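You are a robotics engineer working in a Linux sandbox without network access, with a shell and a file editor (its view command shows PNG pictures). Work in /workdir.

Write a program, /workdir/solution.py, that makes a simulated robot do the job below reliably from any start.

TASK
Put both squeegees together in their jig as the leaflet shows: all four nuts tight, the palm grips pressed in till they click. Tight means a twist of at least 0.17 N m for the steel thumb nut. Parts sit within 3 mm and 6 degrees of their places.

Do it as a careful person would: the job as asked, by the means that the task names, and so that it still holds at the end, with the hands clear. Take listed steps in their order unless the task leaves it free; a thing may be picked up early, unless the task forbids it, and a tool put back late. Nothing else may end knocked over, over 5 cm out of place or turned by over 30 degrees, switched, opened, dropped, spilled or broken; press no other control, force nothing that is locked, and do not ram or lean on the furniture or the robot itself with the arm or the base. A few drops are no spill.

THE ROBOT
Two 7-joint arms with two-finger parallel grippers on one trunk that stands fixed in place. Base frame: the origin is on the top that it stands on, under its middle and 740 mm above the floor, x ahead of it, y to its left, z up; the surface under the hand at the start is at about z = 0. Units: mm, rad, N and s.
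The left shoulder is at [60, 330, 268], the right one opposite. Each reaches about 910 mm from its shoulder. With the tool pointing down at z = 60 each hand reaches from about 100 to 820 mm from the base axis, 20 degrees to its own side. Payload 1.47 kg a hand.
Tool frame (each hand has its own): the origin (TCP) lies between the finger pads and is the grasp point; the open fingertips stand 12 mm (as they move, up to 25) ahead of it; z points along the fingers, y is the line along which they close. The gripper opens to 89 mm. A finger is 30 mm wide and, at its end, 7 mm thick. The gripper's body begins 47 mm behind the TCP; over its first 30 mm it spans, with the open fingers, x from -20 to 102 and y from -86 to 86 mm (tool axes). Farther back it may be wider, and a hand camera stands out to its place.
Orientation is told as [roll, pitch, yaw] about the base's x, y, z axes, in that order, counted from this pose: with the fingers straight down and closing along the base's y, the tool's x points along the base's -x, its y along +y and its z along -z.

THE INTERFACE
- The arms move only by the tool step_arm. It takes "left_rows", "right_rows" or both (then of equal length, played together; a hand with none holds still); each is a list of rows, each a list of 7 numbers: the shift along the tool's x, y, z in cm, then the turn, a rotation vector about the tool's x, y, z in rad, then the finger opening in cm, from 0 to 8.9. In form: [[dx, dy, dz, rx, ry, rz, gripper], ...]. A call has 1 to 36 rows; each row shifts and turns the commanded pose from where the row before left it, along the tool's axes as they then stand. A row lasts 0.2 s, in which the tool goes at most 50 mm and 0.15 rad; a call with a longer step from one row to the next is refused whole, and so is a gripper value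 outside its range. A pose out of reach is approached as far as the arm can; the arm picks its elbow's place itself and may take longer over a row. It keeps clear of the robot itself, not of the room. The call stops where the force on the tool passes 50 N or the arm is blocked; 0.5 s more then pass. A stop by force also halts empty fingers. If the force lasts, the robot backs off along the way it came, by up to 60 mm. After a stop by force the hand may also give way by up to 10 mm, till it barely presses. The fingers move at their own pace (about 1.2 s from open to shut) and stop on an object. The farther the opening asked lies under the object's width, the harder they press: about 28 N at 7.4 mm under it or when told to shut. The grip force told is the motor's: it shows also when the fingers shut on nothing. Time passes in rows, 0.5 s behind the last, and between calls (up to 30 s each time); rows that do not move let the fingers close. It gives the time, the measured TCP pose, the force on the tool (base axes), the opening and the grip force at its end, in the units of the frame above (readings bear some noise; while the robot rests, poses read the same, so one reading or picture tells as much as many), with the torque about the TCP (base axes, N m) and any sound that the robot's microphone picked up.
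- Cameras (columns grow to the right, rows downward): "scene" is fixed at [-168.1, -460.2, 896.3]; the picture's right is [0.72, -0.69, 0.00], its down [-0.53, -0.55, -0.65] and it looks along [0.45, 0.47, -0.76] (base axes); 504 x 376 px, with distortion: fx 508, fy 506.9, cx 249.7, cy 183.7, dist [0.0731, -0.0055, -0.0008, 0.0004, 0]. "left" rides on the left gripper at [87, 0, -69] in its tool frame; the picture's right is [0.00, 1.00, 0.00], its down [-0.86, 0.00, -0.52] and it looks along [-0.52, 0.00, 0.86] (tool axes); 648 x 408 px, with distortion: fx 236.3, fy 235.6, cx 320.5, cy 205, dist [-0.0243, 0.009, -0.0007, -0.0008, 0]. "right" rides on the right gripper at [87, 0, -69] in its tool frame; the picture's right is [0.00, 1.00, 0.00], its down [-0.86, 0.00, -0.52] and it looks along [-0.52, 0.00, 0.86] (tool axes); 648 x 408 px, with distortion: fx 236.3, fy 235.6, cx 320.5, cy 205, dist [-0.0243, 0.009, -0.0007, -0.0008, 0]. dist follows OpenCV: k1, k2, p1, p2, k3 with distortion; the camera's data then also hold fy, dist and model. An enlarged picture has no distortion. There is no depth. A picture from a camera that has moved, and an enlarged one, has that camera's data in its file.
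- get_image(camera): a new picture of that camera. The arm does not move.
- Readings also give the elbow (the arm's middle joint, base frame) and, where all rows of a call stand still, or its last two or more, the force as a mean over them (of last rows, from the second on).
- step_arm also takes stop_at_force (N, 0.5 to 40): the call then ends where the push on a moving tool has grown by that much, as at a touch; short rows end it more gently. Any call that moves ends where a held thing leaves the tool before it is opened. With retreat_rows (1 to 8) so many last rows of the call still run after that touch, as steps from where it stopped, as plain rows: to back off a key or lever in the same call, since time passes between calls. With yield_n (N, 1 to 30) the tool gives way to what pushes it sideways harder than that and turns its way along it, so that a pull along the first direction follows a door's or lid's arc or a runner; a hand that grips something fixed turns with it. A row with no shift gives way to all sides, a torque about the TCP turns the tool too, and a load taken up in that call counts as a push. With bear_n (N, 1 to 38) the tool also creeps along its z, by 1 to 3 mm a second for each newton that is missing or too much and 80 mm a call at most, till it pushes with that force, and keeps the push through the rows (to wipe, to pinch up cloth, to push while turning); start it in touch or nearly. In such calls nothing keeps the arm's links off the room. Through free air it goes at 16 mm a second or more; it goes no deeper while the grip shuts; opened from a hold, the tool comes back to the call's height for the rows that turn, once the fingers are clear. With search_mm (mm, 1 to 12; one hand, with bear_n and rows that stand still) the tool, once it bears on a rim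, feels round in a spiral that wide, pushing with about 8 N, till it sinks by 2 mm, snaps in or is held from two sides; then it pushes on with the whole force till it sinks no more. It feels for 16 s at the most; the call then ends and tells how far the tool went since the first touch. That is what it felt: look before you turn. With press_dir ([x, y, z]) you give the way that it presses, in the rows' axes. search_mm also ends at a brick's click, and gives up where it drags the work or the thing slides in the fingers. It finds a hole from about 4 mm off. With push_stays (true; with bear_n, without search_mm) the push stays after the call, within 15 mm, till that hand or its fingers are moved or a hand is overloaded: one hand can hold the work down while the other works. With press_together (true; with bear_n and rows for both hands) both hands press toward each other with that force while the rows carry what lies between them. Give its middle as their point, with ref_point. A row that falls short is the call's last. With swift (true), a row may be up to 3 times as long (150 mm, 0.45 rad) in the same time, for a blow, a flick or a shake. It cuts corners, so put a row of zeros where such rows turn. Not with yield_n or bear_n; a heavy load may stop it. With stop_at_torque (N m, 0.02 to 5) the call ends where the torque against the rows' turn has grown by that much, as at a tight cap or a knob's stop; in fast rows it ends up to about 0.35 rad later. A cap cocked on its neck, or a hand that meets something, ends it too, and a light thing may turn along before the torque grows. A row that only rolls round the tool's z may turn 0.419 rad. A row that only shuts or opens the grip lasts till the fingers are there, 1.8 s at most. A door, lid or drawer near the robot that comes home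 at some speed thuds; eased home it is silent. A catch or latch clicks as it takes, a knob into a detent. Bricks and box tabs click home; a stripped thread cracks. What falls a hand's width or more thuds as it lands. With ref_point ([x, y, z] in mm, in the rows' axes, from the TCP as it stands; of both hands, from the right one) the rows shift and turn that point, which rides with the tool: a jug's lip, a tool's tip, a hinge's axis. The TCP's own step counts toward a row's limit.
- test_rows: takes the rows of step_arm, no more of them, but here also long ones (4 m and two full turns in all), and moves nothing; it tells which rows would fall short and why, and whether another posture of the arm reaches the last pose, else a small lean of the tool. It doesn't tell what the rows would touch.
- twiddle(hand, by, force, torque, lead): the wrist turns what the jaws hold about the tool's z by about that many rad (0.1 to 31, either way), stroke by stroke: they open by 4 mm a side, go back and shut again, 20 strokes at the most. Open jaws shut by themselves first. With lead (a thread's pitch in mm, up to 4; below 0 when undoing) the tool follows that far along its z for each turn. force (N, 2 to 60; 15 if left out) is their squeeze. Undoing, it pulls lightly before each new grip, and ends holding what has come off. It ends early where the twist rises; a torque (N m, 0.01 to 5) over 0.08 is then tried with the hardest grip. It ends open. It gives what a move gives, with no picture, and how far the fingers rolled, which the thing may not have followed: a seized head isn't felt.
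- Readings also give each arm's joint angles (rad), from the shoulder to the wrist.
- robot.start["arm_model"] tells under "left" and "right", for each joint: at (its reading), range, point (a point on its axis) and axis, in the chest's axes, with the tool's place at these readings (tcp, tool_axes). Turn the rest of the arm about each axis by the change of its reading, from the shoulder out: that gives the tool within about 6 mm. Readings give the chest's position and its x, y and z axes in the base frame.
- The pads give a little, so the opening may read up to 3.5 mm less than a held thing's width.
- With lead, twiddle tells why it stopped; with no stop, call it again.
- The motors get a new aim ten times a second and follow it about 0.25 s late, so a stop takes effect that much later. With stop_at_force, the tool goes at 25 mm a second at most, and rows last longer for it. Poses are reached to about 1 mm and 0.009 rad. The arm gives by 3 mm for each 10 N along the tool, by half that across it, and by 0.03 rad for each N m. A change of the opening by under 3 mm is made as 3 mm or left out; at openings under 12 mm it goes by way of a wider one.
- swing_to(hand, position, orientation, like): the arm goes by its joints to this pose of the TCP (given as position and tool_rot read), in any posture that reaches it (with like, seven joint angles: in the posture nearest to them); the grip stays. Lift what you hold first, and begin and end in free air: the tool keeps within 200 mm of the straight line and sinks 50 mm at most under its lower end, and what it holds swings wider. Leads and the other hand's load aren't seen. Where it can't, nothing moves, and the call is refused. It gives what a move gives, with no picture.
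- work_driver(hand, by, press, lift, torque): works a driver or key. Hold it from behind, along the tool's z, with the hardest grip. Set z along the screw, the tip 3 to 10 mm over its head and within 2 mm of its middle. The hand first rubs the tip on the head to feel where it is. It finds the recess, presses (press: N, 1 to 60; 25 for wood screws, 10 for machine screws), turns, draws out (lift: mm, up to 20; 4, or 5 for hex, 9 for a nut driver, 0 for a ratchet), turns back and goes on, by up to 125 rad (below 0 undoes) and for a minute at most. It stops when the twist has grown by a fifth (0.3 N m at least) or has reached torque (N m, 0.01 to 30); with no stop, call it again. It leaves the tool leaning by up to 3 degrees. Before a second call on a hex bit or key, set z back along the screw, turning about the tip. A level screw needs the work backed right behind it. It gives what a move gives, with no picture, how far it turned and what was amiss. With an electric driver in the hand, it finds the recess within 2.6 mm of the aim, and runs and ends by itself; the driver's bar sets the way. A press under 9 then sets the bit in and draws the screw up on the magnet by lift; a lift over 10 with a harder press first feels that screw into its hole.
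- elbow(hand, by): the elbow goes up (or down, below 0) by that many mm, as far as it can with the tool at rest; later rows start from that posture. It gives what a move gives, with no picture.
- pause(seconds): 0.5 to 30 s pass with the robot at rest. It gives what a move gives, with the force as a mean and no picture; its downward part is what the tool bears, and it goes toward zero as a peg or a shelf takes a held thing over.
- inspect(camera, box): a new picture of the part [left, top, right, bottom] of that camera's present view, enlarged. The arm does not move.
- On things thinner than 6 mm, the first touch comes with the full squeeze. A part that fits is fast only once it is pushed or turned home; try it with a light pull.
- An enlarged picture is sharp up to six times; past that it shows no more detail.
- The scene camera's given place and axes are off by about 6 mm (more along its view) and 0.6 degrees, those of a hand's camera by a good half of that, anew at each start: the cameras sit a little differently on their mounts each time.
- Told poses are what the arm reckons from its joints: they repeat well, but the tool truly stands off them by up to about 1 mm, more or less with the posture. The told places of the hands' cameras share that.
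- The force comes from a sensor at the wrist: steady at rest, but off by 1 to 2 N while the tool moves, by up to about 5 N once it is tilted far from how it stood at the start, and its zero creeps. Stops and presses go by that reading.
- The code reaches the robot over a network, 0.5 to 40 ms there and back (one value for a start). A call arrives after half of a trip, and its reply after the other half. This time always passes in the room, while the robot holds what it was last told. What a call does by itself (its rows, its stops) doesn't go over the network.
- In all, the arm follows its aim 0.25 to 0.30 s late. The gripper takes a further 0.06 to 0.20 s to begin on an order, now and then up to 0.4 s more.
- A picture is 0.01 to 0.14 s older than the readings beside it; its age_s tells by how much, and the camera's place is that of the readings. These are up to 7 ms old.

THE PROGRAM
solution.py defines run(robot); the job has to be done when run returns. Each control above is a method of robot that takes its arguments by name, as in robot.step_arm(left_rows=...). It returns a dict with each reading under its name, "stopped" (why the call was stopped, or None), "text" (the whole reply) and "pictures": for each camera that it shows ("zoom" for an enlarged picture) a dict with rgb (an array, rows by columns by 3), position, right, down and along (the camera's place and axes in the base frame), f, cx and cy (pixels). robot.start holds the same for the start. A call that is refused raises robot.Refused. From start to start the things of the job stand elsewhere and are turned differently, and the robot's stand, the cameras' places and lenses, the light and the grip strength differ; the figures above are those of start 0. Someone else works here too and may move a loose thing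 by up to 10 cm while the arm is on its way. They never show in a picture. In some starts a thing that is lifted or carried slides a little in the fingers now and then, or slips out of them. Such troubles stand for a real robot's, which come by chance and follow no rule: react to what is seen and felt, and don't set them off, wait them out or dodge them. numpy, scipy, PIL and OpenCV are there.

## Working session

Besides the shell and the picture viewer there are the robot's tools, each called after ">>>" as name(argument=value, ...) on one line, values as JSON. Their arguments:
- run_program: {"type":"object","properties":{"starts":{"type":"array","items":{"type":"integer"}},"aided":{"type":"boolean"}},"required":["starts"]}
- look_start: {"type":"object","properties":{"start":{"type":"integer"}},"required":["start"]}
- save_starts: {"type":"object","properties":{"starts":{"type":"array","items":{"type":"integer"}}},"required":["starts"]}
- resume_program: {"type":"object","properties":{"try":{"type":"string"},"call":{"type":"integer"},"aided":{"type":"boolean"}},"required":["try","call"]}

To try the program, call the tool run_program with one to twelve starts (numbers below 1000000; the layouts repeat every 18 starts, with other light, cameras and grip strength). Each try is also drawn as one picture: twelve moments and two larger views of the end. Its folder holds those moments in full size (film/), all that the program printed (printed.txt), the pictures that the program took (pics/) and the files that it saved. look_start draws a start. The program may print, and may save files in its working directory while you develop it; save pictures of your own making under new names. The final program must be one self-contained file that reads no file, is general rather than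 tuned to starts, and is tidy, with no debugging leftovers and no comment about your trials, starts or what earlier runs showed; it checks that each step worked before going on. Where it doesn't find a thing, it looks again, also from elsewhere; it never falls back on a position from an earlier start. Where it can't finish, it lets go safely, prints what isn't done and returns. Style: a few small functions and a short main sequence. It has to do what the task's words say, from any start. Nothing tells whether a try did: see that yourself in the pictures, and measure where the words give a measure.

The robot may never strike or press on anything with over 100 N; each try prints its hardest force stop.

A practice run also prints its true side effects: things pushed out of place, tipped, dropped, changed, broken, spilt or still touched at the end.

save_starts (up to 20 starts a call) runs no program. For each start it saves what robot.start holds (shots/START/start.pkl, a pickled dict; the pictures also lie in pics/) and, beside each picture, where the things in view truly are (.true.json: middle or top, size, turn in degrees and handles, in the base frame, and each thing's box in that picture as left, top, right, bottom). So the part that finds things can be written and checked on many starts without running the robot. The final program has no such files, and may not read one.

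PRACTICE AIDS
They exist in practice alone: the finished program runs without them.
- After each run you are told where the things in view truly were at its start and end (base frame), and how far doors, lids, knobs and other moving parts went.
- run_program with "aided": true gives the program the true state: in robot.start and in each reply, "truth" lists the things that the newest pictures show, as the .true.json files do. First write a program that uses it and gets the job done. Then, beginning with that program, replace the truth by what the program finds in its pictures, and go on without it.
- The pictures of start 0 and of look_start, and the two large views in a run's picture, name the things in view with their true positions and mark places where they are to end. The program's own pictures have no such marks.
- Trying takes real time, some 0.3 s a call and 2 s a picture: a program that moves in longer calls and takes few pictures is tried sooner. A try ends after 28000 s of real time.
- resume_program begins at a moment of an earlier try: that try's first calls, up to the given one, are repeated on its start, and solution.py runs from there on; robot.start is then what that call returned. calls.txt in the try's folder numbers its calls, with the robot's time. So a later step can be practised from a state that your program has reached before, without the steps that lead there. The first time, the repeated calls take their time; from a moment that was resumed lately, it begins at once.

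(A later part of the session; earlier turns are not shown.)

```bash
cd /workdir && cat src/b_vision.py src/b_models.py
```

```text
# ---------------------------------------------------------------- shapes

class Shape:
    """Points along the edges of a thing, made up of boxes and upright cylinders."""

    def __init__(self):
        self.edges = np.zeros((0, 14))    # point, tangent, the two faces' normals, rounding, weight
        self.boxes = np.zeros((0, 2, 3))
        self.drums = []

    def add(self, points, tangent, face_a, face_b, rounding=0.0, weight=1.0):
        columns = [np.broadcast_to(v, points.shape) for v in (points, tangent, face_a, face_b)]
        extra = np.broadcast_to([rounding, weight], (len(points), 2))
        self.edges = np.vstack([self.edges, np.hstack(columns + [extra])])
        return self

    def line(self, start, end, face_a, face_b, rounding=0.0, weight=1.0, pitch=3.0):
        start, end = np.array(start, float), np.array(end, float)
        length = np.linalg.norm(end - start)
        count = max(1, int(length / pitch))
        shares = (np.arange(count)[:, None] + 0.5) / count
        return self.add(start + shares * (end - start), (end - start) / length, face_a, face_b, rounding, weight)

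    def box(self, low, high, rounding=0.0, weight=1.0, pitch=3.0, foot=0.5):
        self.boxes = np.vstack([self.boxes, [[np.add(low, 0.3 * rounding), np.subtract(high, 0.3 * rounding)]]])
        core = np.array([np.add(low, rounding), np.subtract(high, rounding)])
        for along, i, j in itertools.product(range(3), (0, 1), (0, 1)):
            a, b = [k for k in range(3) if k != along]
            ends = core.copy()
            ends[:, a], ends[:, b] = core[i, a], core[j, b]
            faces = np.eye(3)[a] * (2 * i - 1), np.eye(3)[b] * (2 * j - 1)
            self.line(*ends, *faces, rounding, weight * (foot if faces[1][2] < 0 else 1), pitch)
        return self

    def ring(self, x, y, z, radius, facing=1, hollow=False, weight=1.0, count=16):
        angle = np.arange(count) * 2 * np.pi / count
        out = np.stack([np.cos(angle), np.sin(angle), 0 * angle], 1)
        side = UP * facing if hollow else out
        return self.add([x, y, z] + radius * out, np.cross(UP, out), UP * facing, side, 0, weight)

    def drum(self, x, y, low, high, radius, weight=1.0):
        self.drums.append((x, y, low, high, radius, weight))
        return self

    def seen_from(self, eye):
        """Points, tangents and weights of the edges that show from eye."""
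        point, tangent, face_a, face_b = (self.edges[:, k:k + 3] for k in (0, 3, 6, 9))
        rounding, weight = self.edges[:, 12], self.edges[:, 13]
        ray = unit(eye - point)
        front_a, front_b = (ray * face_a).sum(1) > 0, (ray * face_b).sum(1) > 0
        shown = np.where(rounding > 0, front_a != front_b, front_a | front_b) & (weight > 0)
        out = unit(np.cross(tangent, ray))
        out *= np.sign((out * (face_a + face_b)).sum(1))[:, None]
        found = [np.hstack([point + out * rounding[:, None], tangent, weight[:, None]])[shown]]
        for x, y, low, high, radius, weight in self.drums:
            side = unit(np.cross(UP, eye - [x, y, 0])) * radius
            found += [[[*([x, y, z] + sign * side), *UP, weight]]
                      for z in np.arange(low + 0.75, high, 1.5) for sign in (-1, 1)]
        found = np.vstack(found)
        found = found[~self.hides(found[:, :3], eye, -0.3)]
        return found[:, :3], found[:, 3:6], found[:, 6]

    def hides(self, points, eye, margin):
        """Which of the points lie behind or within this shape, grown by margin."""
        ray = eye - points
        ray = np.where(np.abs(ray) < 1e-9, 1e-9, ray)
        ends = (self.boxes[None] + [[-margin], [margin]] - points[:, None, None]) / ray[:, None, None]
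        enter, leave = ends.min(2).max(2), ends.max(2).min(2)
        hidden = ((leave > np.maximum(enter, 0)) & (enter < 1)).any(1)
        for x, y, low, high, radius, _ in self.drums:
            ends = (np.array([low - margin, high + margin]) - points[:, 2:]) / ray[:, 2:]
            enter, leave = np.maximum(ends.min(1), 0), ends.max(1)
            off = points[:, :2] - [x, y]
            nearest = np.clip(-(off * ray[:, :2]).sum(1) / (ray[:, :2] ** 2).sum(1), enter, leave)
            gap = np.linalg.norm(off + nearest[:, None] * ray[:, :2], axis=1)
            hidden |= (leave > enter) & (gap < radius + margin)
        return hidden


def finger_shape(opening):
    shape, tip = Shape(), tip_reach(opening)
    for sign in (-1, 1):
        for depth, start, end in ((7.5, tip, -50), (17, tip - 18, -50), (34, tip - 42, -70)):
            near, far = sorted((sign * opening / 2, sign * (opening / 2 + depth)))
            shape.box((-15, near, end), (15, far, start), weight=0, pitch=99)
    return shape.box((-20, -86, -120), (36, 86, -44), weight=0, pitch=99)


# ---------------------------------------------------------------- fitting shapes to pictures

def camera_frame(picture):
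    axes = np.array([picture["right"], picture["down"], picture["along"]]).T
    return pose(picture["position"], Rotation.from_matrix(axes).as_matrix())


class View:
    """A picture, the place of its camera, and the things (shape, pose) that block the sight."""

    def __init__(self, picture, mount_error, tool, screens):
        self.rgb = picture["rgb"]
        self.f, self.middle = picture["f"], np.array([picture["cx"], picture["cy"]])
        self.told = camera_frame(picture)
        self.camera = self.told @ mount_error
        self.tool, self.screens = tool, screens
        self.tones = cv2.GaussianBlur(self.rgb.astype(np.float32) + 20, (0, 0), 1.0)

    def project(self, points):
        local = carry(inv(self.camera), points)
        return local[..., :2] / np.maximum(local[..., 2:], 1) * self.f + self.middle

    def shows(self, points, others=()):
        pixel = self.project(points)
        shown = ((pixel > 3) & (pixel < np.array(self.rgb.shape[1::-1]) - 4)).all(1)
        for shape, frame in [*self.screens, *others]:
            shown &= ~shape.hides(carry(inv(frame), points), carry(inv(frame), self.camera[:3, 3]), 1.0)
        return shown

    def sample(self, image, pixels):
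        return cv2.remap(image, pixels.astype(np.float32), None, cv2.INTER_LINEAR, borderMode=cv2.BORDER_REPLICATE)


STEPS = 20


def edge_profiles(shape, frame, view, span, others):
    """For each shown edge point: its place, the direction across it, and how edge-like the
    picture is at offsets from -span to span (mm) in that direction."""
    eye = view.camera[:3, 3]
    points, tangents, weights = shape.seen_from(carry(inv(frame), eye))
    points, tangents = carry(frame, points), tangents @ frame[:3, :3].T
    across = np.cross(tangents, unit(points - eye))
    keep = view.shows(points, others) & (np.linalg.norm(across, axis=1) > 0.3)
    points, tangents, weights, across = points[keep], tangents[keep], weights[keep], unit(across[keep])
    if len(points) == 0:
        return points, across, weights, np.zeros((0, 2 * STEPS + 1))
    pixel = view.project(points)
    along, normal = view.project(points + tangents) - pixel, view.project(points + across) - pixel
    scale = np.linalg.norm(normal, axis=1)[:, None, None]
    centres = pixel[:, None] + np.linspace(-span, span, 2 * STEPS + 1)[:, None] * normal[:, None]
    half = normal[:, None] / scale * np.maximum(1.0, scale * span / STEPS * 0.7)
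    change = sum(view.sample(view.tones, centres + k * along[:, None] + half)
                 - view.sample(view.tones, centres + k * along[:, None] - half) for k in (-0.6, -0.2, 0.2, 0.6)) / 4
    change /= view.sample(view.tones, centres).mean(1, keepdims=True)
    grey = change.mean(2)
    strength = np.sqrt(grey ** 2 + 4 * ((change - grey[..., None]) ** 2).mean(2))
    return points, across, weights, strength


def gather(shape, frame, views, span, others):
    """Edge profiles of all views, with how each point moves across its edge as the pose changes."""
    found = [edge_profiles(shape, frame, view, span, others) for view in views]
    points, across, weights, strength = (np.concatenate(column) for column in zip(*found))
    slopes = np.hstack([across, np.cross(points - frame[:3, 3], across)])
    owner = np.concatenate([np.full(len(item[0]), k) for k, item in enumerate(found)])
    return points, slopes, weights, strength, owner


def nudged(frame, step):
    return pose(frame[:3, 3] + step[:3], spin(step[3:]) @ frame[:3, :3])


def crests(strength, span, width):
    """The offset of the edge that each point is drawn to, and how clear that edge is (0 to 1)."""
    offsets = np.linspace(-span, span, 2 * STEPS + 1)
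    before, here, after = strength[:, :-2], strength[:, 1:-1], strength[:, 2:]
    clear = clearness(strength)[:, 1:-1] * (here >= before) * (here > after)
    best = (clear * np.sqrt(here) / (1 + (offsets[1:-1] / width) ** 2)).argmax(1)
    before, here, after, clear = (v[np.arange(len(best)), best] for v in (before, here, after, clear))
    fine = 0.5 * (before - after) / np.minimum(before - 2 * here + after, -1e-9)
    return offsets[best + 1] + np.clip(fine, -1, 1) * span / STEPS, clear


def clearness(strength):
    floor = 0.012 + 2 * np.percentile(strength, 25)
    return strength ** 2 / (strength ** 2 + floor ** 2)


def slide(shape, frame, views, reach, others):
    """The best of a grid of level shifts and turns, each up to reach (mm)."""
    points, slopes, weights, strength, _ = gather(shape, frame, views, 2 * reach, others)
    if len(points) < 8:
        return frame
    arm = max(np.abs(slopes[:, 5]).max(), 30)
    ticks = np.linspace(-reach, reach, 15)
    grid = np.array(list(itertools.product(ticks, ticks, ticks[::2].tolist() + [0] if arm > 30 else [0]))) / [1, 1, arm]
    index = np.clip(np.rint(slopes[:, [0, 1, 5]] @ grid.T / (2 * reach) * STEPS) + STEPS, 0, 2 * STEPS).astype(int)
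    merit = clearness(strength) + np.sqrt(strength / np.maximum(strength.max(1, keepdims=True), 0.05))
    x, y, yaw = grid[(weights @ np.take_along_axis(merit, index, 1)).argmax()]
    return nudged(frame, np.array([x, y, 0, 0, 0, yaw]))


def fit(shape, frame, views, reach=4.0, play=(0.01, 0.0001), others=()):
    """Fits a shape to the edges in the views, from a pose that is within reach (mm) of the true one.
    play is the doubt about its height (mm) and its tilt (rad). Returns the pose and the share of
    its edges that were found."""
    prior = frame
    while reach > 1.5:
        frame = slide(shape, frame, views, reach, others)
        reach /= 2.5
    stiffness = np.diag(np.array([30, 30, play[0], play[1], play[1], 1.0]) ** -2)
    pixel = np.mean([np.linalg.norm(frame[:3, 3] - view.camera[:3, 3]) / view.f for view in views])
    score = 0.0
    for width in (2.0, 1.5, 1.0, 0.7, 0.5, 0.4, 0.3, 0.3):
        width = max(width, 0.8 * pixel)
        points, slopes, weights, strength, _ = gather(shape, frame, views, 2 * width + 1, others)
        if len(points) < 8:
            return frame, 0.0
        offset, clear = crests(strength, 2 * width + 1, width)
        trust = weights * clear / (1 + (offset / width) ** 2) ** 2 / (4 * width) ** 2
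        strayed = np.r_[frame[:3, 3] - prior[:3, 3], turn_of(frame @ inv(prior))]
        step = np.linalg.solve((slopes.T * trust) @ slopes + stiffness, slopes.T @ (trust * offset) - stiffness @ strayed)
        frame = nudged(frame, step)
        score = np.average(clear / (1 + (offset / (2 * width)) ** 4), weights=weights)
    return frame, score


# ---------------------------------------------------------------- the things of the job
# Each thing's frame lies in the middle of its underside, x along it, y towards its back.

LENGTHS = {"short": 140, "long": 200}
POCKET_Y = {"short": -53.2, "long": 68.8}
JIG_TOP, LIP, BLOCK, STUD_TIP = 18.0, 6.0, 22.0, 34.0
STUD_Y, SOCKET_Y = -23.5, 18.5
NUT_HEIGHT = 18.0


def stud_xs(length):
    return -0.3 * length, 0.3 * length


def holder_shape(length):
    shape = Shape().box((-length / 2, -7.5, 0), (length / 2, 37.5, BLOCK), rounding=2.1)
    shape.box((-length / 2, -37.5, 0), (length / 2, -5, LIP), rounding=0.1)
    shape.box((-43.4, SOCKET_Y - 16.4, BLOCK), (43.4, SOCKET_Y + 16.4, BLOCK + 4), weight=0.6, foot=0.7)
    for x in stud_xs(length):
        shape.drum(x, STUD_Y, LIP, STUD_TIP - 1.5, 2.9, weight=0.6)
        shape.ring(x, STUD_Y, STUD_TIP, 2.0, hollow=True, weight=0.6, count=10)
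    return shape


def plate_shape(length, width, height, hole_y):
    shape = Shape().box((-length / 2, -width / 2, 0), (length / 2, width / 2, height))
    for x in stud_xs(length):
        shape.ring(x, hole_y, height, 3.3, hollow=True, weight=2)
    return shape


def jig_shape():
    shape = Shape().box((-115, -125, 0), (115, 125, JIG_TOP), rounding=0.8, pitch=6, foot=0.2)
    for size, y in POCKET_Y.items():
        x = LENGTHS[size] / 2 + 6
        shape.box((-x, y - 43.5, JIG_TOP), (x, y + 43.5, JIG_TOP + 5), pitch=4, foot=1)
    return shape


def nut_shape():
    shape = Shape().drum(0, 0, 6, NUT_HEIGHT, 11.5).drum(0, 0, 0, 6, 8)
    for z, radius, facing, count in ((NUT_HEIGHT, 11.3, 1, 48), (6, 11.3, -1, 48), (0, 8, -1, 32)):
        shape.ring(0, 0, z, radius, facing, count=count, weight=1 if facing > 0 else 0.6)
    shape.ring(0, 0, NUT_HEIGHT, 3.3, hollow=True, weight=2, count=24)
    return shape.ring(0, 0, 0, 3.3, facing=-1, hollow=True, weight=2, count=24)


class Kind:
    """A kind of thing. hold is where the fingertips take it: y, height, and its width there."""

    def __init__(self, name, shape, size, colour, hold=None, reversible=False):
        self.name, self.shape, self.size, self.colour = name, shape, np.array(size, float), colour
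        self.hold, self.reversible = hold, reversible

    def middle(self, frame):
        return carry(frame, UP * self.size[2] / 2)

    def corners(self, frame, margin=0.0):
        low = self.size * [-0.5, -0.5, 0] - margin
        return carry(frame, list(itertools.product(*zip(low, low + self.size + 2 * margin))))


JIG = Kind("jig", jig_shape(), (230, 250, 23), "blue")
NUT = Kind("thumb nut", nut_shape(), (24, 24, NUT_HEIGHT), "grey", (0, 6.5, 23))
PALM_GRIP = Kind("palm grip", Shape().box((-40, -13, 0), (40, 13, 16), rounding=1.2, pitch=2),
                 (80, 26, 16), "grey", (0, 6.5, 26), reversible=True)
HOLDERS = {size: Kind(f"{size} holder", holder_shape(length), (length, 75, STUD_TIP), "grey", (15, 8.5, 45))
           for size, length in LENGTHS.items()}
RUBBERS = {size: Kind(f"{colour} rubber", plate_shape(LENGTHS[size], 48, 9, 9), (LENGTHS[size], 48, 9), colour,
                      (0, 2.0, 48))
           for size, colour in (("short", "orange"), ("long", "green"))}
STRIPS = {size: Kind(f"{size} clamp strip", plate_shape(length, 26, 8, 0), (length, 26, 8), "grey", (0, 2.0, 26),
                     reversible=True)
          for size, length in LENGTHS.items()}
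KINDS = [JIG, *HOLDERS.values(), *RUBBERS.values(), *STRIPS.values(), PALM_GRIP, NUT]
```

```bash
cd /workdir && cat src/b_search.py dev.py t_collect.py
```

```text
# ---------------------------------------------------------------- finding things by colour and outline

CELL = 2.0


def colour_maps(view):
    """How far each pixel is of each colour, told against the warm tone of the wood."""
    red, green, blue = np.log(cv2.GaussianBlur(view.rgb.astype(np.float32), (0, 0), 1.0) + 8).transpose(2, 0, 1)
    cool, leafy = blue - red, green - (red + blue) / 2
    woody = cool[(cool > -0.9) & (cool < 0) & (np.abs(leafy - 0.04) < 0.07)]
    cool = cool - (np.percentile(woody, 20) + 0.03 if woody.size > 0.05 * cool.size else -0.45)
    above = lambda value, limit, soft=0.16: np.clip((value - limit) / soft + 0.5, 0, 1).astype(np.float32)
    return {"grey": above(cool, 0.2) * above(-cool, -0.75) * above(-leafy, -0.25),
            "blue": above(cool, 0.72),
            "green": above(leafy, 0.33) * above(cool, 0.0),
            "orange": above(-cool, 0.28) * above(leafy, 0.04, 0.05)}


def plan_view(view, middle, radius, height):
    """The colour maps as seen from above, on a square grid at this height; NaN where nothing shows."""
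    ticks = np.arange(-radius, radius + 1, CELL)
    points = np.stack([*np.meshgrid(middle[0] + ticks, middle[1] + ticks), np.full((len(ticks),) * 2, height)], -1)
    coarse = points[::4, ::4]
    shown = view.shows(coarse.reshape(-1, 3)).reshape(coarse.shape[:2])
    shown = np.kron(shown, np.ones((4, 4), bool))[:len(ticks), :len(ticks)]
    pixels = view.project(points)
    return {name: np.where(shown, view.sample(image, pixels), np.nan) for name, image in colour_maps(view).items()}


def outline_match(image, length, width):
    """For each cell: how well a filled rectangle that lies along the rows there stands out."""
    def mean(dx, dy, size_x, size_y):
        blurred = cv2.blur(image, (int(size_x / CELL) | 1, int(size_y / CELL) | 1))
        return np.roll(blurred, (-round(dy / CELL), -round(dx / CELL)), (0, 1))
    ends = [mean(s * (length / 2 - 5), 0, 6, width - 6) for s in (-1, 1)]
    inside = (mean(0, 0, length - 4, width - 4) + np.minimum(*ends)) / 2
    around = [mean(s * (length / 2 + 8), 0, 8, width) for s in (-1, 1)]
    around += [mean(0, s * (width / 2 + 8), length, 8) for s in (-1, 1)]
    return inside - 0.6 * np.mean(around, 0) - 0.4 * np.max(around, 0)


def search(view, kinds, middle, radius, height=20.0):
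    """Likely places of these kinds of things around middle, as (score, kind, pose)."""
    maps = plan_view(view, middle, radius, height)
    found = []
    for kind in kinds:
        image = np.nan_to_num(maps[kind.colour], nan=0.35).astype(np.float32)
        length, width = (20, 20) if kind is NUT else kind.size[:2]
        centre, size = (len(image) - 1) / 2, image.shape
        best, yaws = np.zeros(size, np.float32), np.zeros(size)
        for degrees in np.arange(0, 180, 1500 / length if kind is NUT else 900 / length):
            turn = cv2.getRotationMatrix2D((centre, centre), degrees, 1)
            match = outline_match(cv2.warpAffine(image, turn, size), length, width)
            match = cv2.warpAffine(match, turn, size, flags=cv2.WARP_INVERSE_MAP | cv2.INTER_LINEAR)
            yaws[match > best] = np.radians(degrees)
            best = np.maximum(best, match)
        while best.max() > 0.35:
            row, column = np.unravel_index(best.argmax(), size)
            at = [middle[0] + (column - centre) * CELL, middle[1] + (row - centre) * CELL, height - kind.size[2]]
            found.append((float(best.max()), kind, flat(at, yaws[row, column])))
            cv2.circle(best, (int(column), int(row)), int(max(width, length / 2) / CELL), 0, -1)
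    return found
import pickle,glob
for f in ('a_geom','b_vision','b_models','b_search','c_arm'): exec(open(f'/workdir/src/{f}.py').read())
np.set_printoptions(precision=2,suppress=True,linewidth=170)
def mkview(e,err=np.eye(4)):
    tool=camera_frame(e['pic'])@inv(e['mount'])
    return View(e['pic'],err,tool,[(finger_shape(e['width']),tool)])
def overlay(view,items,scale=1):
    im=cv2.resize(view.rgb[:,:,::-1].copy(),None,fx=scale,fy=scale,interpolation=cv2.INTER_CUBIC)
    for shape,frame in items:
        p,t,w=shape.seen_from(carry(inv(frame),view.camera[:3,3])); p=carry(frame,p); ok=view.shows(p)
        for u,v in (view.project(p[ok])+0.5)*scale-0.5: cv2.circle(im,(int(u*16),int(v*16)),12,(0,0,255),-1,cv2.LINE_AA,4)
    return im
def montage(ims,cols,name='v/m1.png'):
    H=max(i.shape[0] for i in ims); W=max(i.shape[1] for i in ims); M=np.zeros(((len(ims)+cols-1)//cols*H,cols*W,3),np.uint8)
    for k,i in enumerate(ims): M[k//cols*H:k//cols*H+i.shape[0],k%cols*W:k%cols*W+i.shape[1]]=i
    cv2.imwrite(name,M)
def true_frame(t):
    return flat([*t['centre'][:2],t['foot_top_z'][0]],np.radians(t['yaw']))
def show(T):
    l,y=lean_and_yaw(T[:3,:3]); return f"{T[:3,3]} yaw {np.degrees(y):.2f} lean {np.degrees(l[:2])}"
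def calibrate_dev(shape,frame,views,verbose=False):
    err=np.eye(4)
    own=[fit(shape,frame,[v],reach=12,play=(6,0.01))[0] for v in views]
    from scipy.optimize import least_squares
    corners=np.array(list(itertools.product(*shape.boxes[0].T)))
    def res(x):
        E=pose(x[:3],spin(x[3:6])); T=nudged(frame,np.r_[x[6:8],0,0,0,x[8]])
        return np.r_[np.concatenate([(carry(v.told@E@inv(v.camera)@o,corners)-carry(T,corners)).ravel() for v,o in zip(views,own)]),x[3:6]*200]
    x=least_squares(res,np.zeros(9),loss='soft_l1',x_scale=[1,1,1,.01,.01,.01,1,1,.01]).x
    err=pose(x[:3],spin(x[3:6])); frame=nudged(frame,np.r_[x[6:8],0,0,0,x[8]])
    if verbose: print('  coarse',x[:3],np.degrees(x[3:6]))
    for width in (2,1.5,1,0.7,0.5,0.4,0.3,0.3):
        for v in views: v.camera=v.told@err
        points,slopes,weights,strength,owner=gather(shape,frame,views,2*width+1,())
        offset,clear=crests(strength,2*width+1,width)
        cams=np.array([v.camera for v in views])[owner]; across=slopes[:,:3]
        Jc=-np.hstack([np.einsum('ni,nij->nj',a,cams[:,:3,:3]) for a in(across,np.cross(points-cams[:,:3,3],across))])
        J=np.hstack([Jc,slopes]); trust=weights*clear/(1+(offset/width)**2)**2
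        K=np.diag(np.array([4,4,4,.005,.005,.005,30,30,0.003,.00002,.00002,1])**-2.)*4
        step=np.linalg.solve((J.T*trust)@J+K,J.T@(trust*offset)-K@np.r_[err[:3,3],turn_of(err),np.zeros(6)])
        err=err@pose(step[:3],spin(step[3:6])); frame=nudged(frame,step[6:])
    for v in views: v.camera=v.told@err
    return err,frame
def load(s,run='007'): return pickle.load(open(f'runs/{run}_start{s}/data.pkl','rb'))
def calibs(D,verbose=False):
    out={}
    for side in('left','right'):
        es=[e for e in D['data'] if e['side']==side and e['tag'].startswith('calib')]
        t=[t for t in D['truth'] if t['name']==es[0]['tag'][6:]][0]
        shape=plate_shape(t['size'][0],48,9,9); views=[mkview(e) for e in es]
        err,frame=calibrate_dev(shape,true_frame(t),views,verbose); out[side]=err
        if verbose:
            print(side,err[:3,3],np.degrees(turn_of(err)),'part',show(frame),t['centre'])
            for v in views:
                T,sc=fit(shape,frame,[v],reach=1,play=(3,0.02)); d=inv(frame)@T; print('     ',d[:3,3],np.degrees(turn_of(d)),round(sc,2))
    return out

def kind_for(name):
    size='long' if 'long' in name or 'green' in name else 'short'
    for key,K in (('holder',HOLDERS),('strip',STRIPS),('rubber',RUBBERS)):
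        if key in name: return K[size]
    return {'squeegee jig':JIG,'steel thumb nut':NUT,'palm grip':PALM_GRIP}.get(name)

import pickle
def run(robot):
    arms={s:Arm(robot,s) for s in('left','right')}
    data=[]; truth={}
    def note(r):
        for t in r.get('truth',[]): truth[(t['name'],tuple(t['centre']))]=t
    note(robot.start)
    def travel(a,T):
        w=a.way_to(T)
        if w is None: print('no way',a.side,T[:3,3]); return False
        r=a.move(*w,settle=3)
        if r['stopped']: print(r['stopped'])
        return True
    def shot(a,tag,box):
        r=robot.inspect(camera=a.side,box=[int(v) for v in box]); note(r)
        data.append(dict(tag=tag,side=a.side,pic=r['pictures']['zoom'],tool=a.tool,width=a.width,mount=a.told_mount))
    park=lambda a: tool_pose([220,a.sign*600,330],np.pi)
    for a in arms.values(): a.move(at_height(a.aim,340))
    for a in arms.values(): travel(a,park(a))
    for a in arms.values():
        for y,pitches in((570,(0,0.55)),(130,(0.55,0))):
            for p in pitches:
                if travel(a,tool_pose([250,a.sign*y,330],np.pi,p)): shot(a,'survey',[110,0,538,270])
        rub=[t for t in truth.values() if 'rubber' in t['name']]
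        t=min(rub,key=lambda t:abs(np.hypot(*(np.array(t['centre'][:2])-a.shoulder))-380)); c=np.array(t['centre'])
        az=np.arctan2(*(c[:2]-a.shoulder)[::-1])
        for rel,z in((-2.2,190),(-1.3,110),(-0.4,200),(0.4,100),(1.3,190),(2.2,120)):
            yaw=az+np.pi+rel; d=np.array([np.cos(yaw),np.sin(yaw),0])
            T=tool_pose(c*[1,1,0]+d*(87-0.26*(z+45))+UP*z,yaw)
            if travel(a,T): shot(a,'calib '+t['name'],[110,0,538,270])
        a.move(at_height(a.aim,300)); travel(a,park(a))
    for a in arms.values():
        for t in list(truth.values()):
            if 'rubber' in t['name'] or 'board' in t['name'] or 'leaflet' in t['name']: continue
            c=np.array(t['centre'])
            if min(arms.values(),key=lambda b:np.hypot(*(c[:2]-b.shoulder))) is not a: continue
            az=np.arctan2(*(c[:2]-a.shoulder)[::-1]); size=max(t['size'][:2])
            for rel in (-0.7,0.7):
                for p,k in ((0,1),(-0.35,1),(-0.5,0.6)):
                    yaw=az+np.pi+rel*k; d=np.array([np.cos(yaw),np.sin(yaw),0]); phi=0.3-p; dist=max(190,size*1.25)
                    T=tool_pose([0,0,0],yaw,p); T[:3,3]=c+dist*(np.cos(phi)*UP-np.sin(phi)*d)-carry(T,a.told_mount[:3,3])
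                    if np.linalg.norm(T[:2,3]-a.aim[:2,3])>150: a.move(at_height(a.aim,max(170,a.aim[2,3])))
                    w=a.way_to(T)
                    if w is None: continue
                    r=a.move(*w,settle=3)
                    if r['stopped']: print(r['stopped'])
                    L=a.lens; cam=a.tool@a.told_mount; q=carry(inv(cam),c); u,v=q[:2]/q[2]*L['f']+[L['cx'],L['cy']]
                    hh=max(34,(size/2+25)*L['f']/q[2]); hw=hh*648/408
                    shot(a,'close '+t['name'],[max(0,u-hw),max(0,v-hh),min(648,u+hw),min(408,v+hh)]); data[-1]['thing']=t
                    break
                else: print('no view',t['name'],c)
        a.move(at_height(a.aim,300)); travel(a,park(a))
    pickle.dump(dict(data=data,truth=list(truth.values())),open('data.pkl','wb'))
```

View /workdir/start0/pics/000_scene.png

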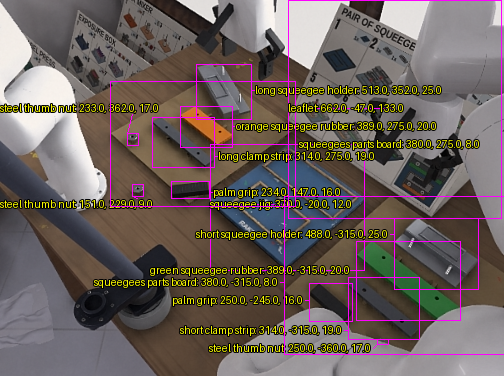

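```bash
cd /workdir && cat show_truth.py && python show_truth.py 0 2>&1 | head -40; cat shots/0/pics/*scene*.true.json | head -c 2500; ls shots/0 shots/0/pics runs v | head -80; nproc; free -g
```

```text
import json,sys,glob,pickle
short={'green squeegee rubber':'green','leaflet':'leaf','long clamp strip':'Lstrip','long squeegee holder':'Lhold','orange squeegee rubber':'orange','palm grip':'grip','short clamp strip':'Sstrip','short squeegee holder':'Shold','squeegee jig':'jig','squeegees parts board':'board','steel thumb nut':'nut'}
for s in map(int,sys.argv[1:]):
    T={}
    for c in ('scene','left','right'):
        for t in json.load(open(f'shots/{s}/pics/000_{c}.true.json'))['things']:
            T[(t['name'],tuple(t['centre']))]=t
    st=pickle.load(open(f'shots/{s}/start.pkl','rb'))
    r=lambda v:[int(round(x)) for x in v]
    print('start',s,'L',r(st['left_position']),'R',r(st['right_position']),'cam',r(st['pictures']['scene']['position']))
    print('  '+'; '.join(f"{short.get(T[k]['name'],T[k]['name'])} {','.join(map(str,r(T[k]['centre'])))} y{T[k]['yaw']:.0f}"+(f" TILT{T[k]['tilt']}" if T[k]['tilt'] else '') for k in sorted(T)))
start 0 L [375, 114, 312] R [403, -228, 289] cam [-168, -460, 896]
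  green 389,-315,20 y-90; leaf 662,-47,133 y-89; Lstrip 314,275,19 y-90; Lhold 513,352,25 y69; orange 389,275,20 y-90; grip 234,147,16 y144; grip 250,-245,16 y-90; Sstrip 314,-315,19 y-90; Shold 488,-315,25 y-90; jig 370,-20,12 y-90; board 380,-315,8 y-90; board 380,275,8 y-90; nut 151,229,9 y-22; nut 233,362,17 y-22; nut 243,-459,17 y104; nut 250,-360,17 y-90
{"time_s": 0.0, "things": [{"name": "squeegee jig", "centre": [370.0, -20.0, 12.0], "size": [230.0, 250.0, 23.0], "yaw": -90.0, "tilt": 0, "foot_top_z": [0.0, 23.0], "box": [210, 144, 364, 270]}, {"name": "long squeegee holder", "centre": [513.0, 352.0, 25.0], "size": [200.0, 75.0, 34.0], "yaw": 69.0, "tilt": 0, "foot_top_z": [8.0, 42.0], "box": [196, 64, 251, 119]}, {"name": "green squeegee rubber", "centre": [389.0, -315.0, 20.0], "size": [200.0, 48.0, 9.0], "yaw": -90.0, "tilt": 0, "foot_top_z": [15.0, 24.0], "box": [356, 241, 460, 320]}, {"name": "long clamp strip", "centre": [314.0, 275.0, 19.0], "size": [200.0, 26.0, 8.0], "yaw": -90.0, "tilt": 0, "foot_top_z": [15.0, 23.0], "box": [152, 117, 214, 167]}, {"name": "short squeegee holder", "centre": [488.0, -315.0, 25.0], "size": [140.0, 75.0, 34.0], "yaw": -90.0, "tilt": 0, "foot_top_z": [8.0, 42.0], "box": [394, 218, 478, 289]}, {"name": "orange squeegee rubber", "centre": [389.0, 275.0, 20.0], "size": [140.0, 48.0, 9.0], "yaw": -90.0, "tilt": 0, "foot_top_z": [15.0, 24.0], "box": [180, 106, 232, 147]}, {"name": "short clamp strip", "centre": [314.0, -315.0, 19.0], "size": [140.0, 26.0, 8.0], "yaw": -90.0, "tilt": 0, "foot_top_z": [15.0, 23.0], "box": [348, 277, 419, 339]}, {"name": "steel thumb nut", "centre": [151.0, 229.0, 9.0], "size": [24.0, 24.0, 18.0], "yaw": -22.0, "tilt": 0, "foot_top_z": [0.0, 18.0], "box": [132, 184, 143, 196]}, {"name": "steel thumb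 nut", "centre": [233.0, 362.0, 17.0], "size": [24.0, 24.0, 18.0], "yaw": -22.0, "tilt": 0, "foot_top_z": [8.0, 26.0], "box": [127, 133, 138, 145]}, {"name": "palm grip", "centre": [234.0, 147.0, 16.0], "size": [80.0, 26.0, 16.0], "yaw": 144.0, "tilt": 0, "foot_top_z": [8.0, 24.0], "box": [171, 181, 209, 198]}, {"name": "steel thumb nut", "centre": [250.0, -360.0, 17.0], "size": [24.0, 24.0, 18.0], "yaw": -90.0, "tilt": 0, "foot_top_z": [8.0, 26.0], "box": [377, 339, 388, 344]}, {"name": "steel thumb nut", "centre": [243.0, -459.0, 17.0], "size": [24.0, 24.0, 18.0], "yaw": 104.0, "tilt": 0, "foot_top_z": [8.0, 26.0]}, {"name": "palm grip", "centre": [250.0, -245.0, 16.0], "size": [80.0, 26.0, 16.0], "yaw": -90.0, "tilt": 0, "foot_top_z": [8.0, 24.0], "box": [309, 283, 352, 321]}, {"name": "squeegees parts board", "centre": [380.0, -315.0, 8.0], "size": [300.0, 340.0, 15.0], "yaw": -90.0, "tilt": 0, "foot_top_z": [0.0, 15.0], "box": [284, 196, 514, 354]}, {"name": "squeegees parts board", "centre": [380.0, 275.0, 8.0], "size": [300.0, 340.0, 15.runs:
002_start0
003_start0
004_start0
005_start0
006_start0
006_start2
007_start12
007_start13
007_start15
007_start17
007_start2
007_start8

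shots/0:
pics
start.pkl

shots/0/pics:
000_left.json
000_left.png
000_left.true.json
000_right.json
000_right.png
000_right.true.json
000_scene.json
000_scene.png
000_scene.true.json

v:
leaf.png
m1.png
m2.png
scenes0.png
scenes1.png
scenes2.png
2
               total        used        free      shared  buff/cache   available
Mem:               3           0           3           0           0           3
Swap:              0           0           0
```

```bash
cd /workdir && python show_truth.py $(seq 0 17); cat runs/007_start2/printed.txt | head; ls runs/007_start2 runs/007_start2/film | head -40
```

```text
start 0 L [375, 114, 312] R [403, -228, 289] cam [-168, -460, 896]
  green 389,-315,20 y-90; leaf 662,-47,133 y-89; Lstrip 314,275,19 y-90; Lhold 513,352,25 y69; orange 389,275,20 y-90; grip 234,147,16 y144; grip 250,-245,16 y-90; Sstrip 314,-315,19 y-90; Shold 488,-315,25 y-90; jig 370,-20,12 y-90; board 380,-315,8 y-90; board 380,275,8 y-90; nut 151,229,9 y-22; nut 233,362,17 y-22; nut 243,-459,17 y104; nut 250,-360,17 y-90
start 1 L [68, 730, 348] R [463, 18, 341] cam [58, 232, 1196]
  green 389,-115,20 y-90; leaf 660,181,133 y-91; Lstrip 314,475,19 y-90; Lhold 540,504,25 y-143; orange 389,475,20 y-90; grip 183,630,13 y166 TILT7; grip 261,-83,16 y66; Sstrip 314,-115,19 y-90; Shold 514,-215,25 y-2; jig 370,180,12 y-90; board 380,-115,8 y-90; nut 61,-202,9 y-43; nut 250,-160,17 y-90; nut 252,586,17 y-173; nut 263,441,17 y53
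start 2 L [462, -38, 253] R [227, -694, 270] cam [-564, -1162, 463]
  green 389,-415,20 y-90; leaf 655,-120,133 y-90; Lstrip 314,175,19 y-90; Lhold 564,241,24 y121 TILT5; orange 389,175,20 y-90; grip 242,57,16 y8; grip 250,-345,16 y-90; Sstrip 314,-415,19 y-90; Shold 514,-542,25 y68; jig 370,-120,12 y-90; board 380,-415,8 y-90; board 380,175,8 y-90; nut 255,-426,17 y169; nut 266,-578,11 y0 TILT90
start 3 L [463, -10, 261] R [109, -728, 345] cam [33, -169, 1170]
  green 389,-415,20 y-90; leaf 655,-120,133 y-90; Lstrip 306,170,19 y-91; Lhold 532,241,25 y24; orange 381,169,20 y-91; grip 177,92,8 y-85; grip 255,-365,16 y81; Sstrip 314,-415,19 y-90; Shold 541,-498,25 y-91; jig 370,-120,12 y-90; board 372,170,8 y-91; nut 206,169,17 y-64; nut 214,262,17 y85; nut 217,-517,17 y28; nut 272,-461,17 y177
start 4 L [449, 111, 254] R [553, -348, 256] cam [19, -70, 1131]
  green 389,-365,20 y-90; leaf 661,-69,133 y-91; Lstrip 314,225,19 y-90; Lhold 553,284,25 y-33 TILT4; orange 389,225,20 y-90; grip 204,168,15 y21 TILT10; grip 250,-295,16 y-90; Sstrip 314,-365,19 y-90; Shold 546,-443,25 y6; jig 370,-70,12 y-90; board 380,-365,8 y-90; board 380,225,8 y-90; nut 114,212,9 y-97; nut 232,342,17 y62; nut 234,-484,17 y-166; nut 260,-371,17 y-115
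start 5 L [522, -26, 267] R [110, -727, 247] cam [14, -325, 1158]
  green 389,-415,20 y-90; leaf 655,-120,133 y-90; Lstrip 314,175,19 y-90; Lhold 487,175,25 y-90; orange 389,175,20 y-90; grip 183,88,13 y-11 TILT7; grip 261,-369,16 y-87; Sstrip 314,-415,19 y-90; Shold 501,-525,25 y90; jig 370,-120,12 y-90; board 380,175,8 y-90; nut 85,-498,9 y3; nut 126,190,9 y170; nut 176,205,9 y155; nut 250,-460,17 y-90
start 6 L [432, 166, 305] R [358, -160, 339] cam [-35, 150, 1118]
  green 389,-315,20 y-90; leaf 655,-20,133 y-90; Lstrip 302,300,19 y-88; Lhold 475,305,25 y-88; orange 377,302,20 y-88; grip 215,200,16 y-3; grip 250,-245,16 y-90; Sstrip 314,-315,19 y-90; Shold 501,-398,25 y67; jig 370,-20,12 y-90; board 368,302,8 y-88; board 380,-315,8 y-90; nut 72,224,9 y167; nut 205,353,17 y-126; nut 217,-423,17 y-113; nut 247,-341,17 y-25
start 7 L [462, 18, 278] R [461, -356, 263] cam [-97, -242, 1109]
  green 339,-365,20 y-90; leaf 605,-70,133 y-90; Lstrip 264,225,19 y-90; Lhold 495,273,25 y-174; orange 339,225,20 y-90; grip 150,113,14 y120 TILT12; grip 203,-311,16 y101; Sstrip 264,-365,19 y-90; Shold 501,-415,25 y124; jig 320,-70,12 y-90; board 330,-365,8 y-90; board 330,225,8 y-90; nut 165,366,17 y-90; nut 176,290,17 y2; nut 216,-388,17 y49
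start 8 L [382, 85, 346] R [352, -172, 329] cam [59, -942, 332]
  green 339,-365,20 y-90; leaf 605,-70,133 y-90; Lstrip 264,225,19 y-90; Lhold 438,225,25 y-90; orange 339,225,20 y-90; grip 200,-295,16 y-90; grip 242,369,16 y-178; Sstrip 264,-365,19 y-90; Shold 438,-365,25 y-90; jig 258,-74,12 y83; board 330,-365,8 y-90; board 330,225,8 y-90; nut 72,-431,9 y53; nut 210,-374,17 y51
start 9 L [383, 80, 308] R [374, -272, 349] cam [-33, -311, 1092]
  green 339,-365,20 y-90; leaf 610,-72,133 y-89; Lstrip 264,225,19 y-90; Lhold 488,244,25 y-35; orange 339,225,20 y-90; grip 156,106,16 y-18 TILT11; grip 215,-295,16 y-94; Sstrip 264,-365,19 y-90; Shold 467,-420,25 y23; jig 320,-70,12 y-90; board 330,-365,8 y-90; board 330,225,8 y-90; nut 112,203,9 y61; nut 195,361,17 y84; nut 200,-410,17 y-90
start 10 L [461, 43, 245] R [364, -327, 309] cam [9, -111, 1144]
  green 389,-415,20 y-90; leaf 655,-120,133 y-90; Lstrip 314,175,19 y-90; Lhold 504,217,25 y73; orange 389,175,20 y-90; grip 185,106,12 y-119 TILT9; grip 246,-374,16 y-145; Sstrip 314,-415,19 y-90; Shold 515,-466,25 y34; jig 370,-120,12 y-90; board 380,-415,8 y-90; board 380,175,8 y-90; nut 149,209,9 y94; nut 162,-553,9 y-44; nut 213,182,17 y-122; nut 250,-460,17 y-90
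start 11 L [462, -14, 333] R [223, -696, 255] cam [61, -167, 1209]
  green 389,-415,20 y-90; leaf 658,-124,133 y-91; Lstrip 314,175,19 y-90; Lhold 562,303,24 y134 TILT4; orange 389,175,20 y-90; grip 116,87,8 y118; grip 250,-345,16 y-90; Sstrip 314,-415,19 y-90; Shold 517,-499,25 y16; jig 370,-120,12 y-90; board 380,-415,8 y-90; board 380,175,8 y-90; nut 105,242,9 y-142; nut 121,192,9 y11; nut 142,-573,9 y-52; nut 250,-460,17 y-90
start 12 L [68, 730, 348] R [388, 51, 344] cam [-354, -323, 711]
  green 339,35,20 y-90; leaf 610,323,133 y-89; Lstrip 264,625,19 y-90; Lhold 513,731,24 y130 TILT4; orange 339,625,20 y-90; grip 71,540,8 y77; grip 202,80,16 y-90; Sstrip 264,35,19 y-90; Shold 451,-49,25 y116; jig 320,330,12 y-90; board 330,35,8 y-90; board 330,625,8 y-90; nut 24,731,9 y110; nut 99,689,9 y23; nut 113,-104,9 y90; nut 200,-10,17 y-90
start 13 L [366, 140, 307] R [397, -238, 313] cam [110, -172, 1144]
  green 389,-315,20 y-90; leaf 659,-29,133 y-90; Lstrip 314,275,19 y-90; Lhold 541,345,25 y149; orange 389,275,20 y-90; grip 227,151,16 y-76; grip 250,-245,16 y-90; Sstrip 314,-315,19 y-90; Shold 538,-369,25 y126; jig 370,-20,12 y-90; board 380,-315,8 y-90; board 380,275,8 y-90; nut 128,-401,9 y-91; nut 137,387,9 y-105; nut 250,-360,17 y-90; nut 271,280,17 y-4
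start 14 L [360, 154, 318] R [404, -226, 327] cam [107, -130, 1132]
  green 389,-315,20 y-90; leaf 655,-20,133 y-90; Lstrip 314,275,19 y-90; Lhold 502,332,25 y95; orange 389,275,20 y-90; grip 130,188,8 y-31; grip 250,-245,16 y-90; Sstrip 314,-315,19 y-90; Shold 488,-315,25 y-90; jig 370,-20,12 y-90; board 380,-315,8 y-90; board 380,275,8 y-90; nut 163,-373,9 y169; nut 174,315,9 y129; nut 186,253,9 y-80; nut 250,-360,17 y-90
start 15 L [463, 11, 258] R [426, -406, 307] cam [-1, -2, 1151]
  green 339,-365,20 y-90; leaf 608,-58,133 y-89; Lstrip 264,225,19 y-90; Lhold 438,225,25 y-90; orange 339,225,20 y-90; grip 156,106,15 y-105 TILT19; grip 200,-295,16 y-90; Sstrip 264,-365,19 y-90; Shold 448,-409,25 y-109; jig 320,-70,12 y-90; board 330,-365,8 y-90; board 330,225,8 y-90; nut 6,224,9 y9; nut 163,367,17 y61
start 16 L [68, 730, 300] R [456, 80, 270] cam [-176, -203, 904]
  green 389,-15,20 y-90; leaf 655,280,133 y-90; Lstrip 314,575,19 y-90; Lhold 494,628,25 y-103; orange 389,575,20 y-90; grip 243,461,16 y113; grip 250,55,16 y-90; Sstrip 314,-15,19 y-90; Shold 488,-85,25 y-74; jig 370,280,12 y-90; board 380,-15,8 y-90; nut 70,671,9 y6; nut 83,520,9 y-147; nut 116,-191,9 y-13; nut 250,-60,17 y-90
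start 17 L [363, 147, 325] R [405, -224, 299] cam [1, -197, 1143]
  green 389,-315,20 y-90; leaf 655,-20,133 y-90; Lstrip 314,275,19 y-90; Lhold 547,307,25 y-125 TILT6; orange 389,275,20 y-90; grip 110,171,8 y34; grip 250,-245,16 y-90; Sstrip 314,-315,19 y-90; Shold 489,-416,25 y-77; jig 290,-25,12 y0; board 380,-315,8 y-90; board 380,275,8 y-90; nut 231,270,17 y106; nut 250,-360,17 y-90; nut 255,374,17 y71
runs/007_start2:
calls.txt
data.pkl
film
film.png
pics
printed.txt
solution.py

runs/007_start2/film:
00_0s.png
01_14s.png
02_29s.png
03_48s.png
04_63s.png
05_74s.png
06_90s.png
07_102s.png
08_118s.png
09_144s.png
10_166s.png
11_177s.png
```

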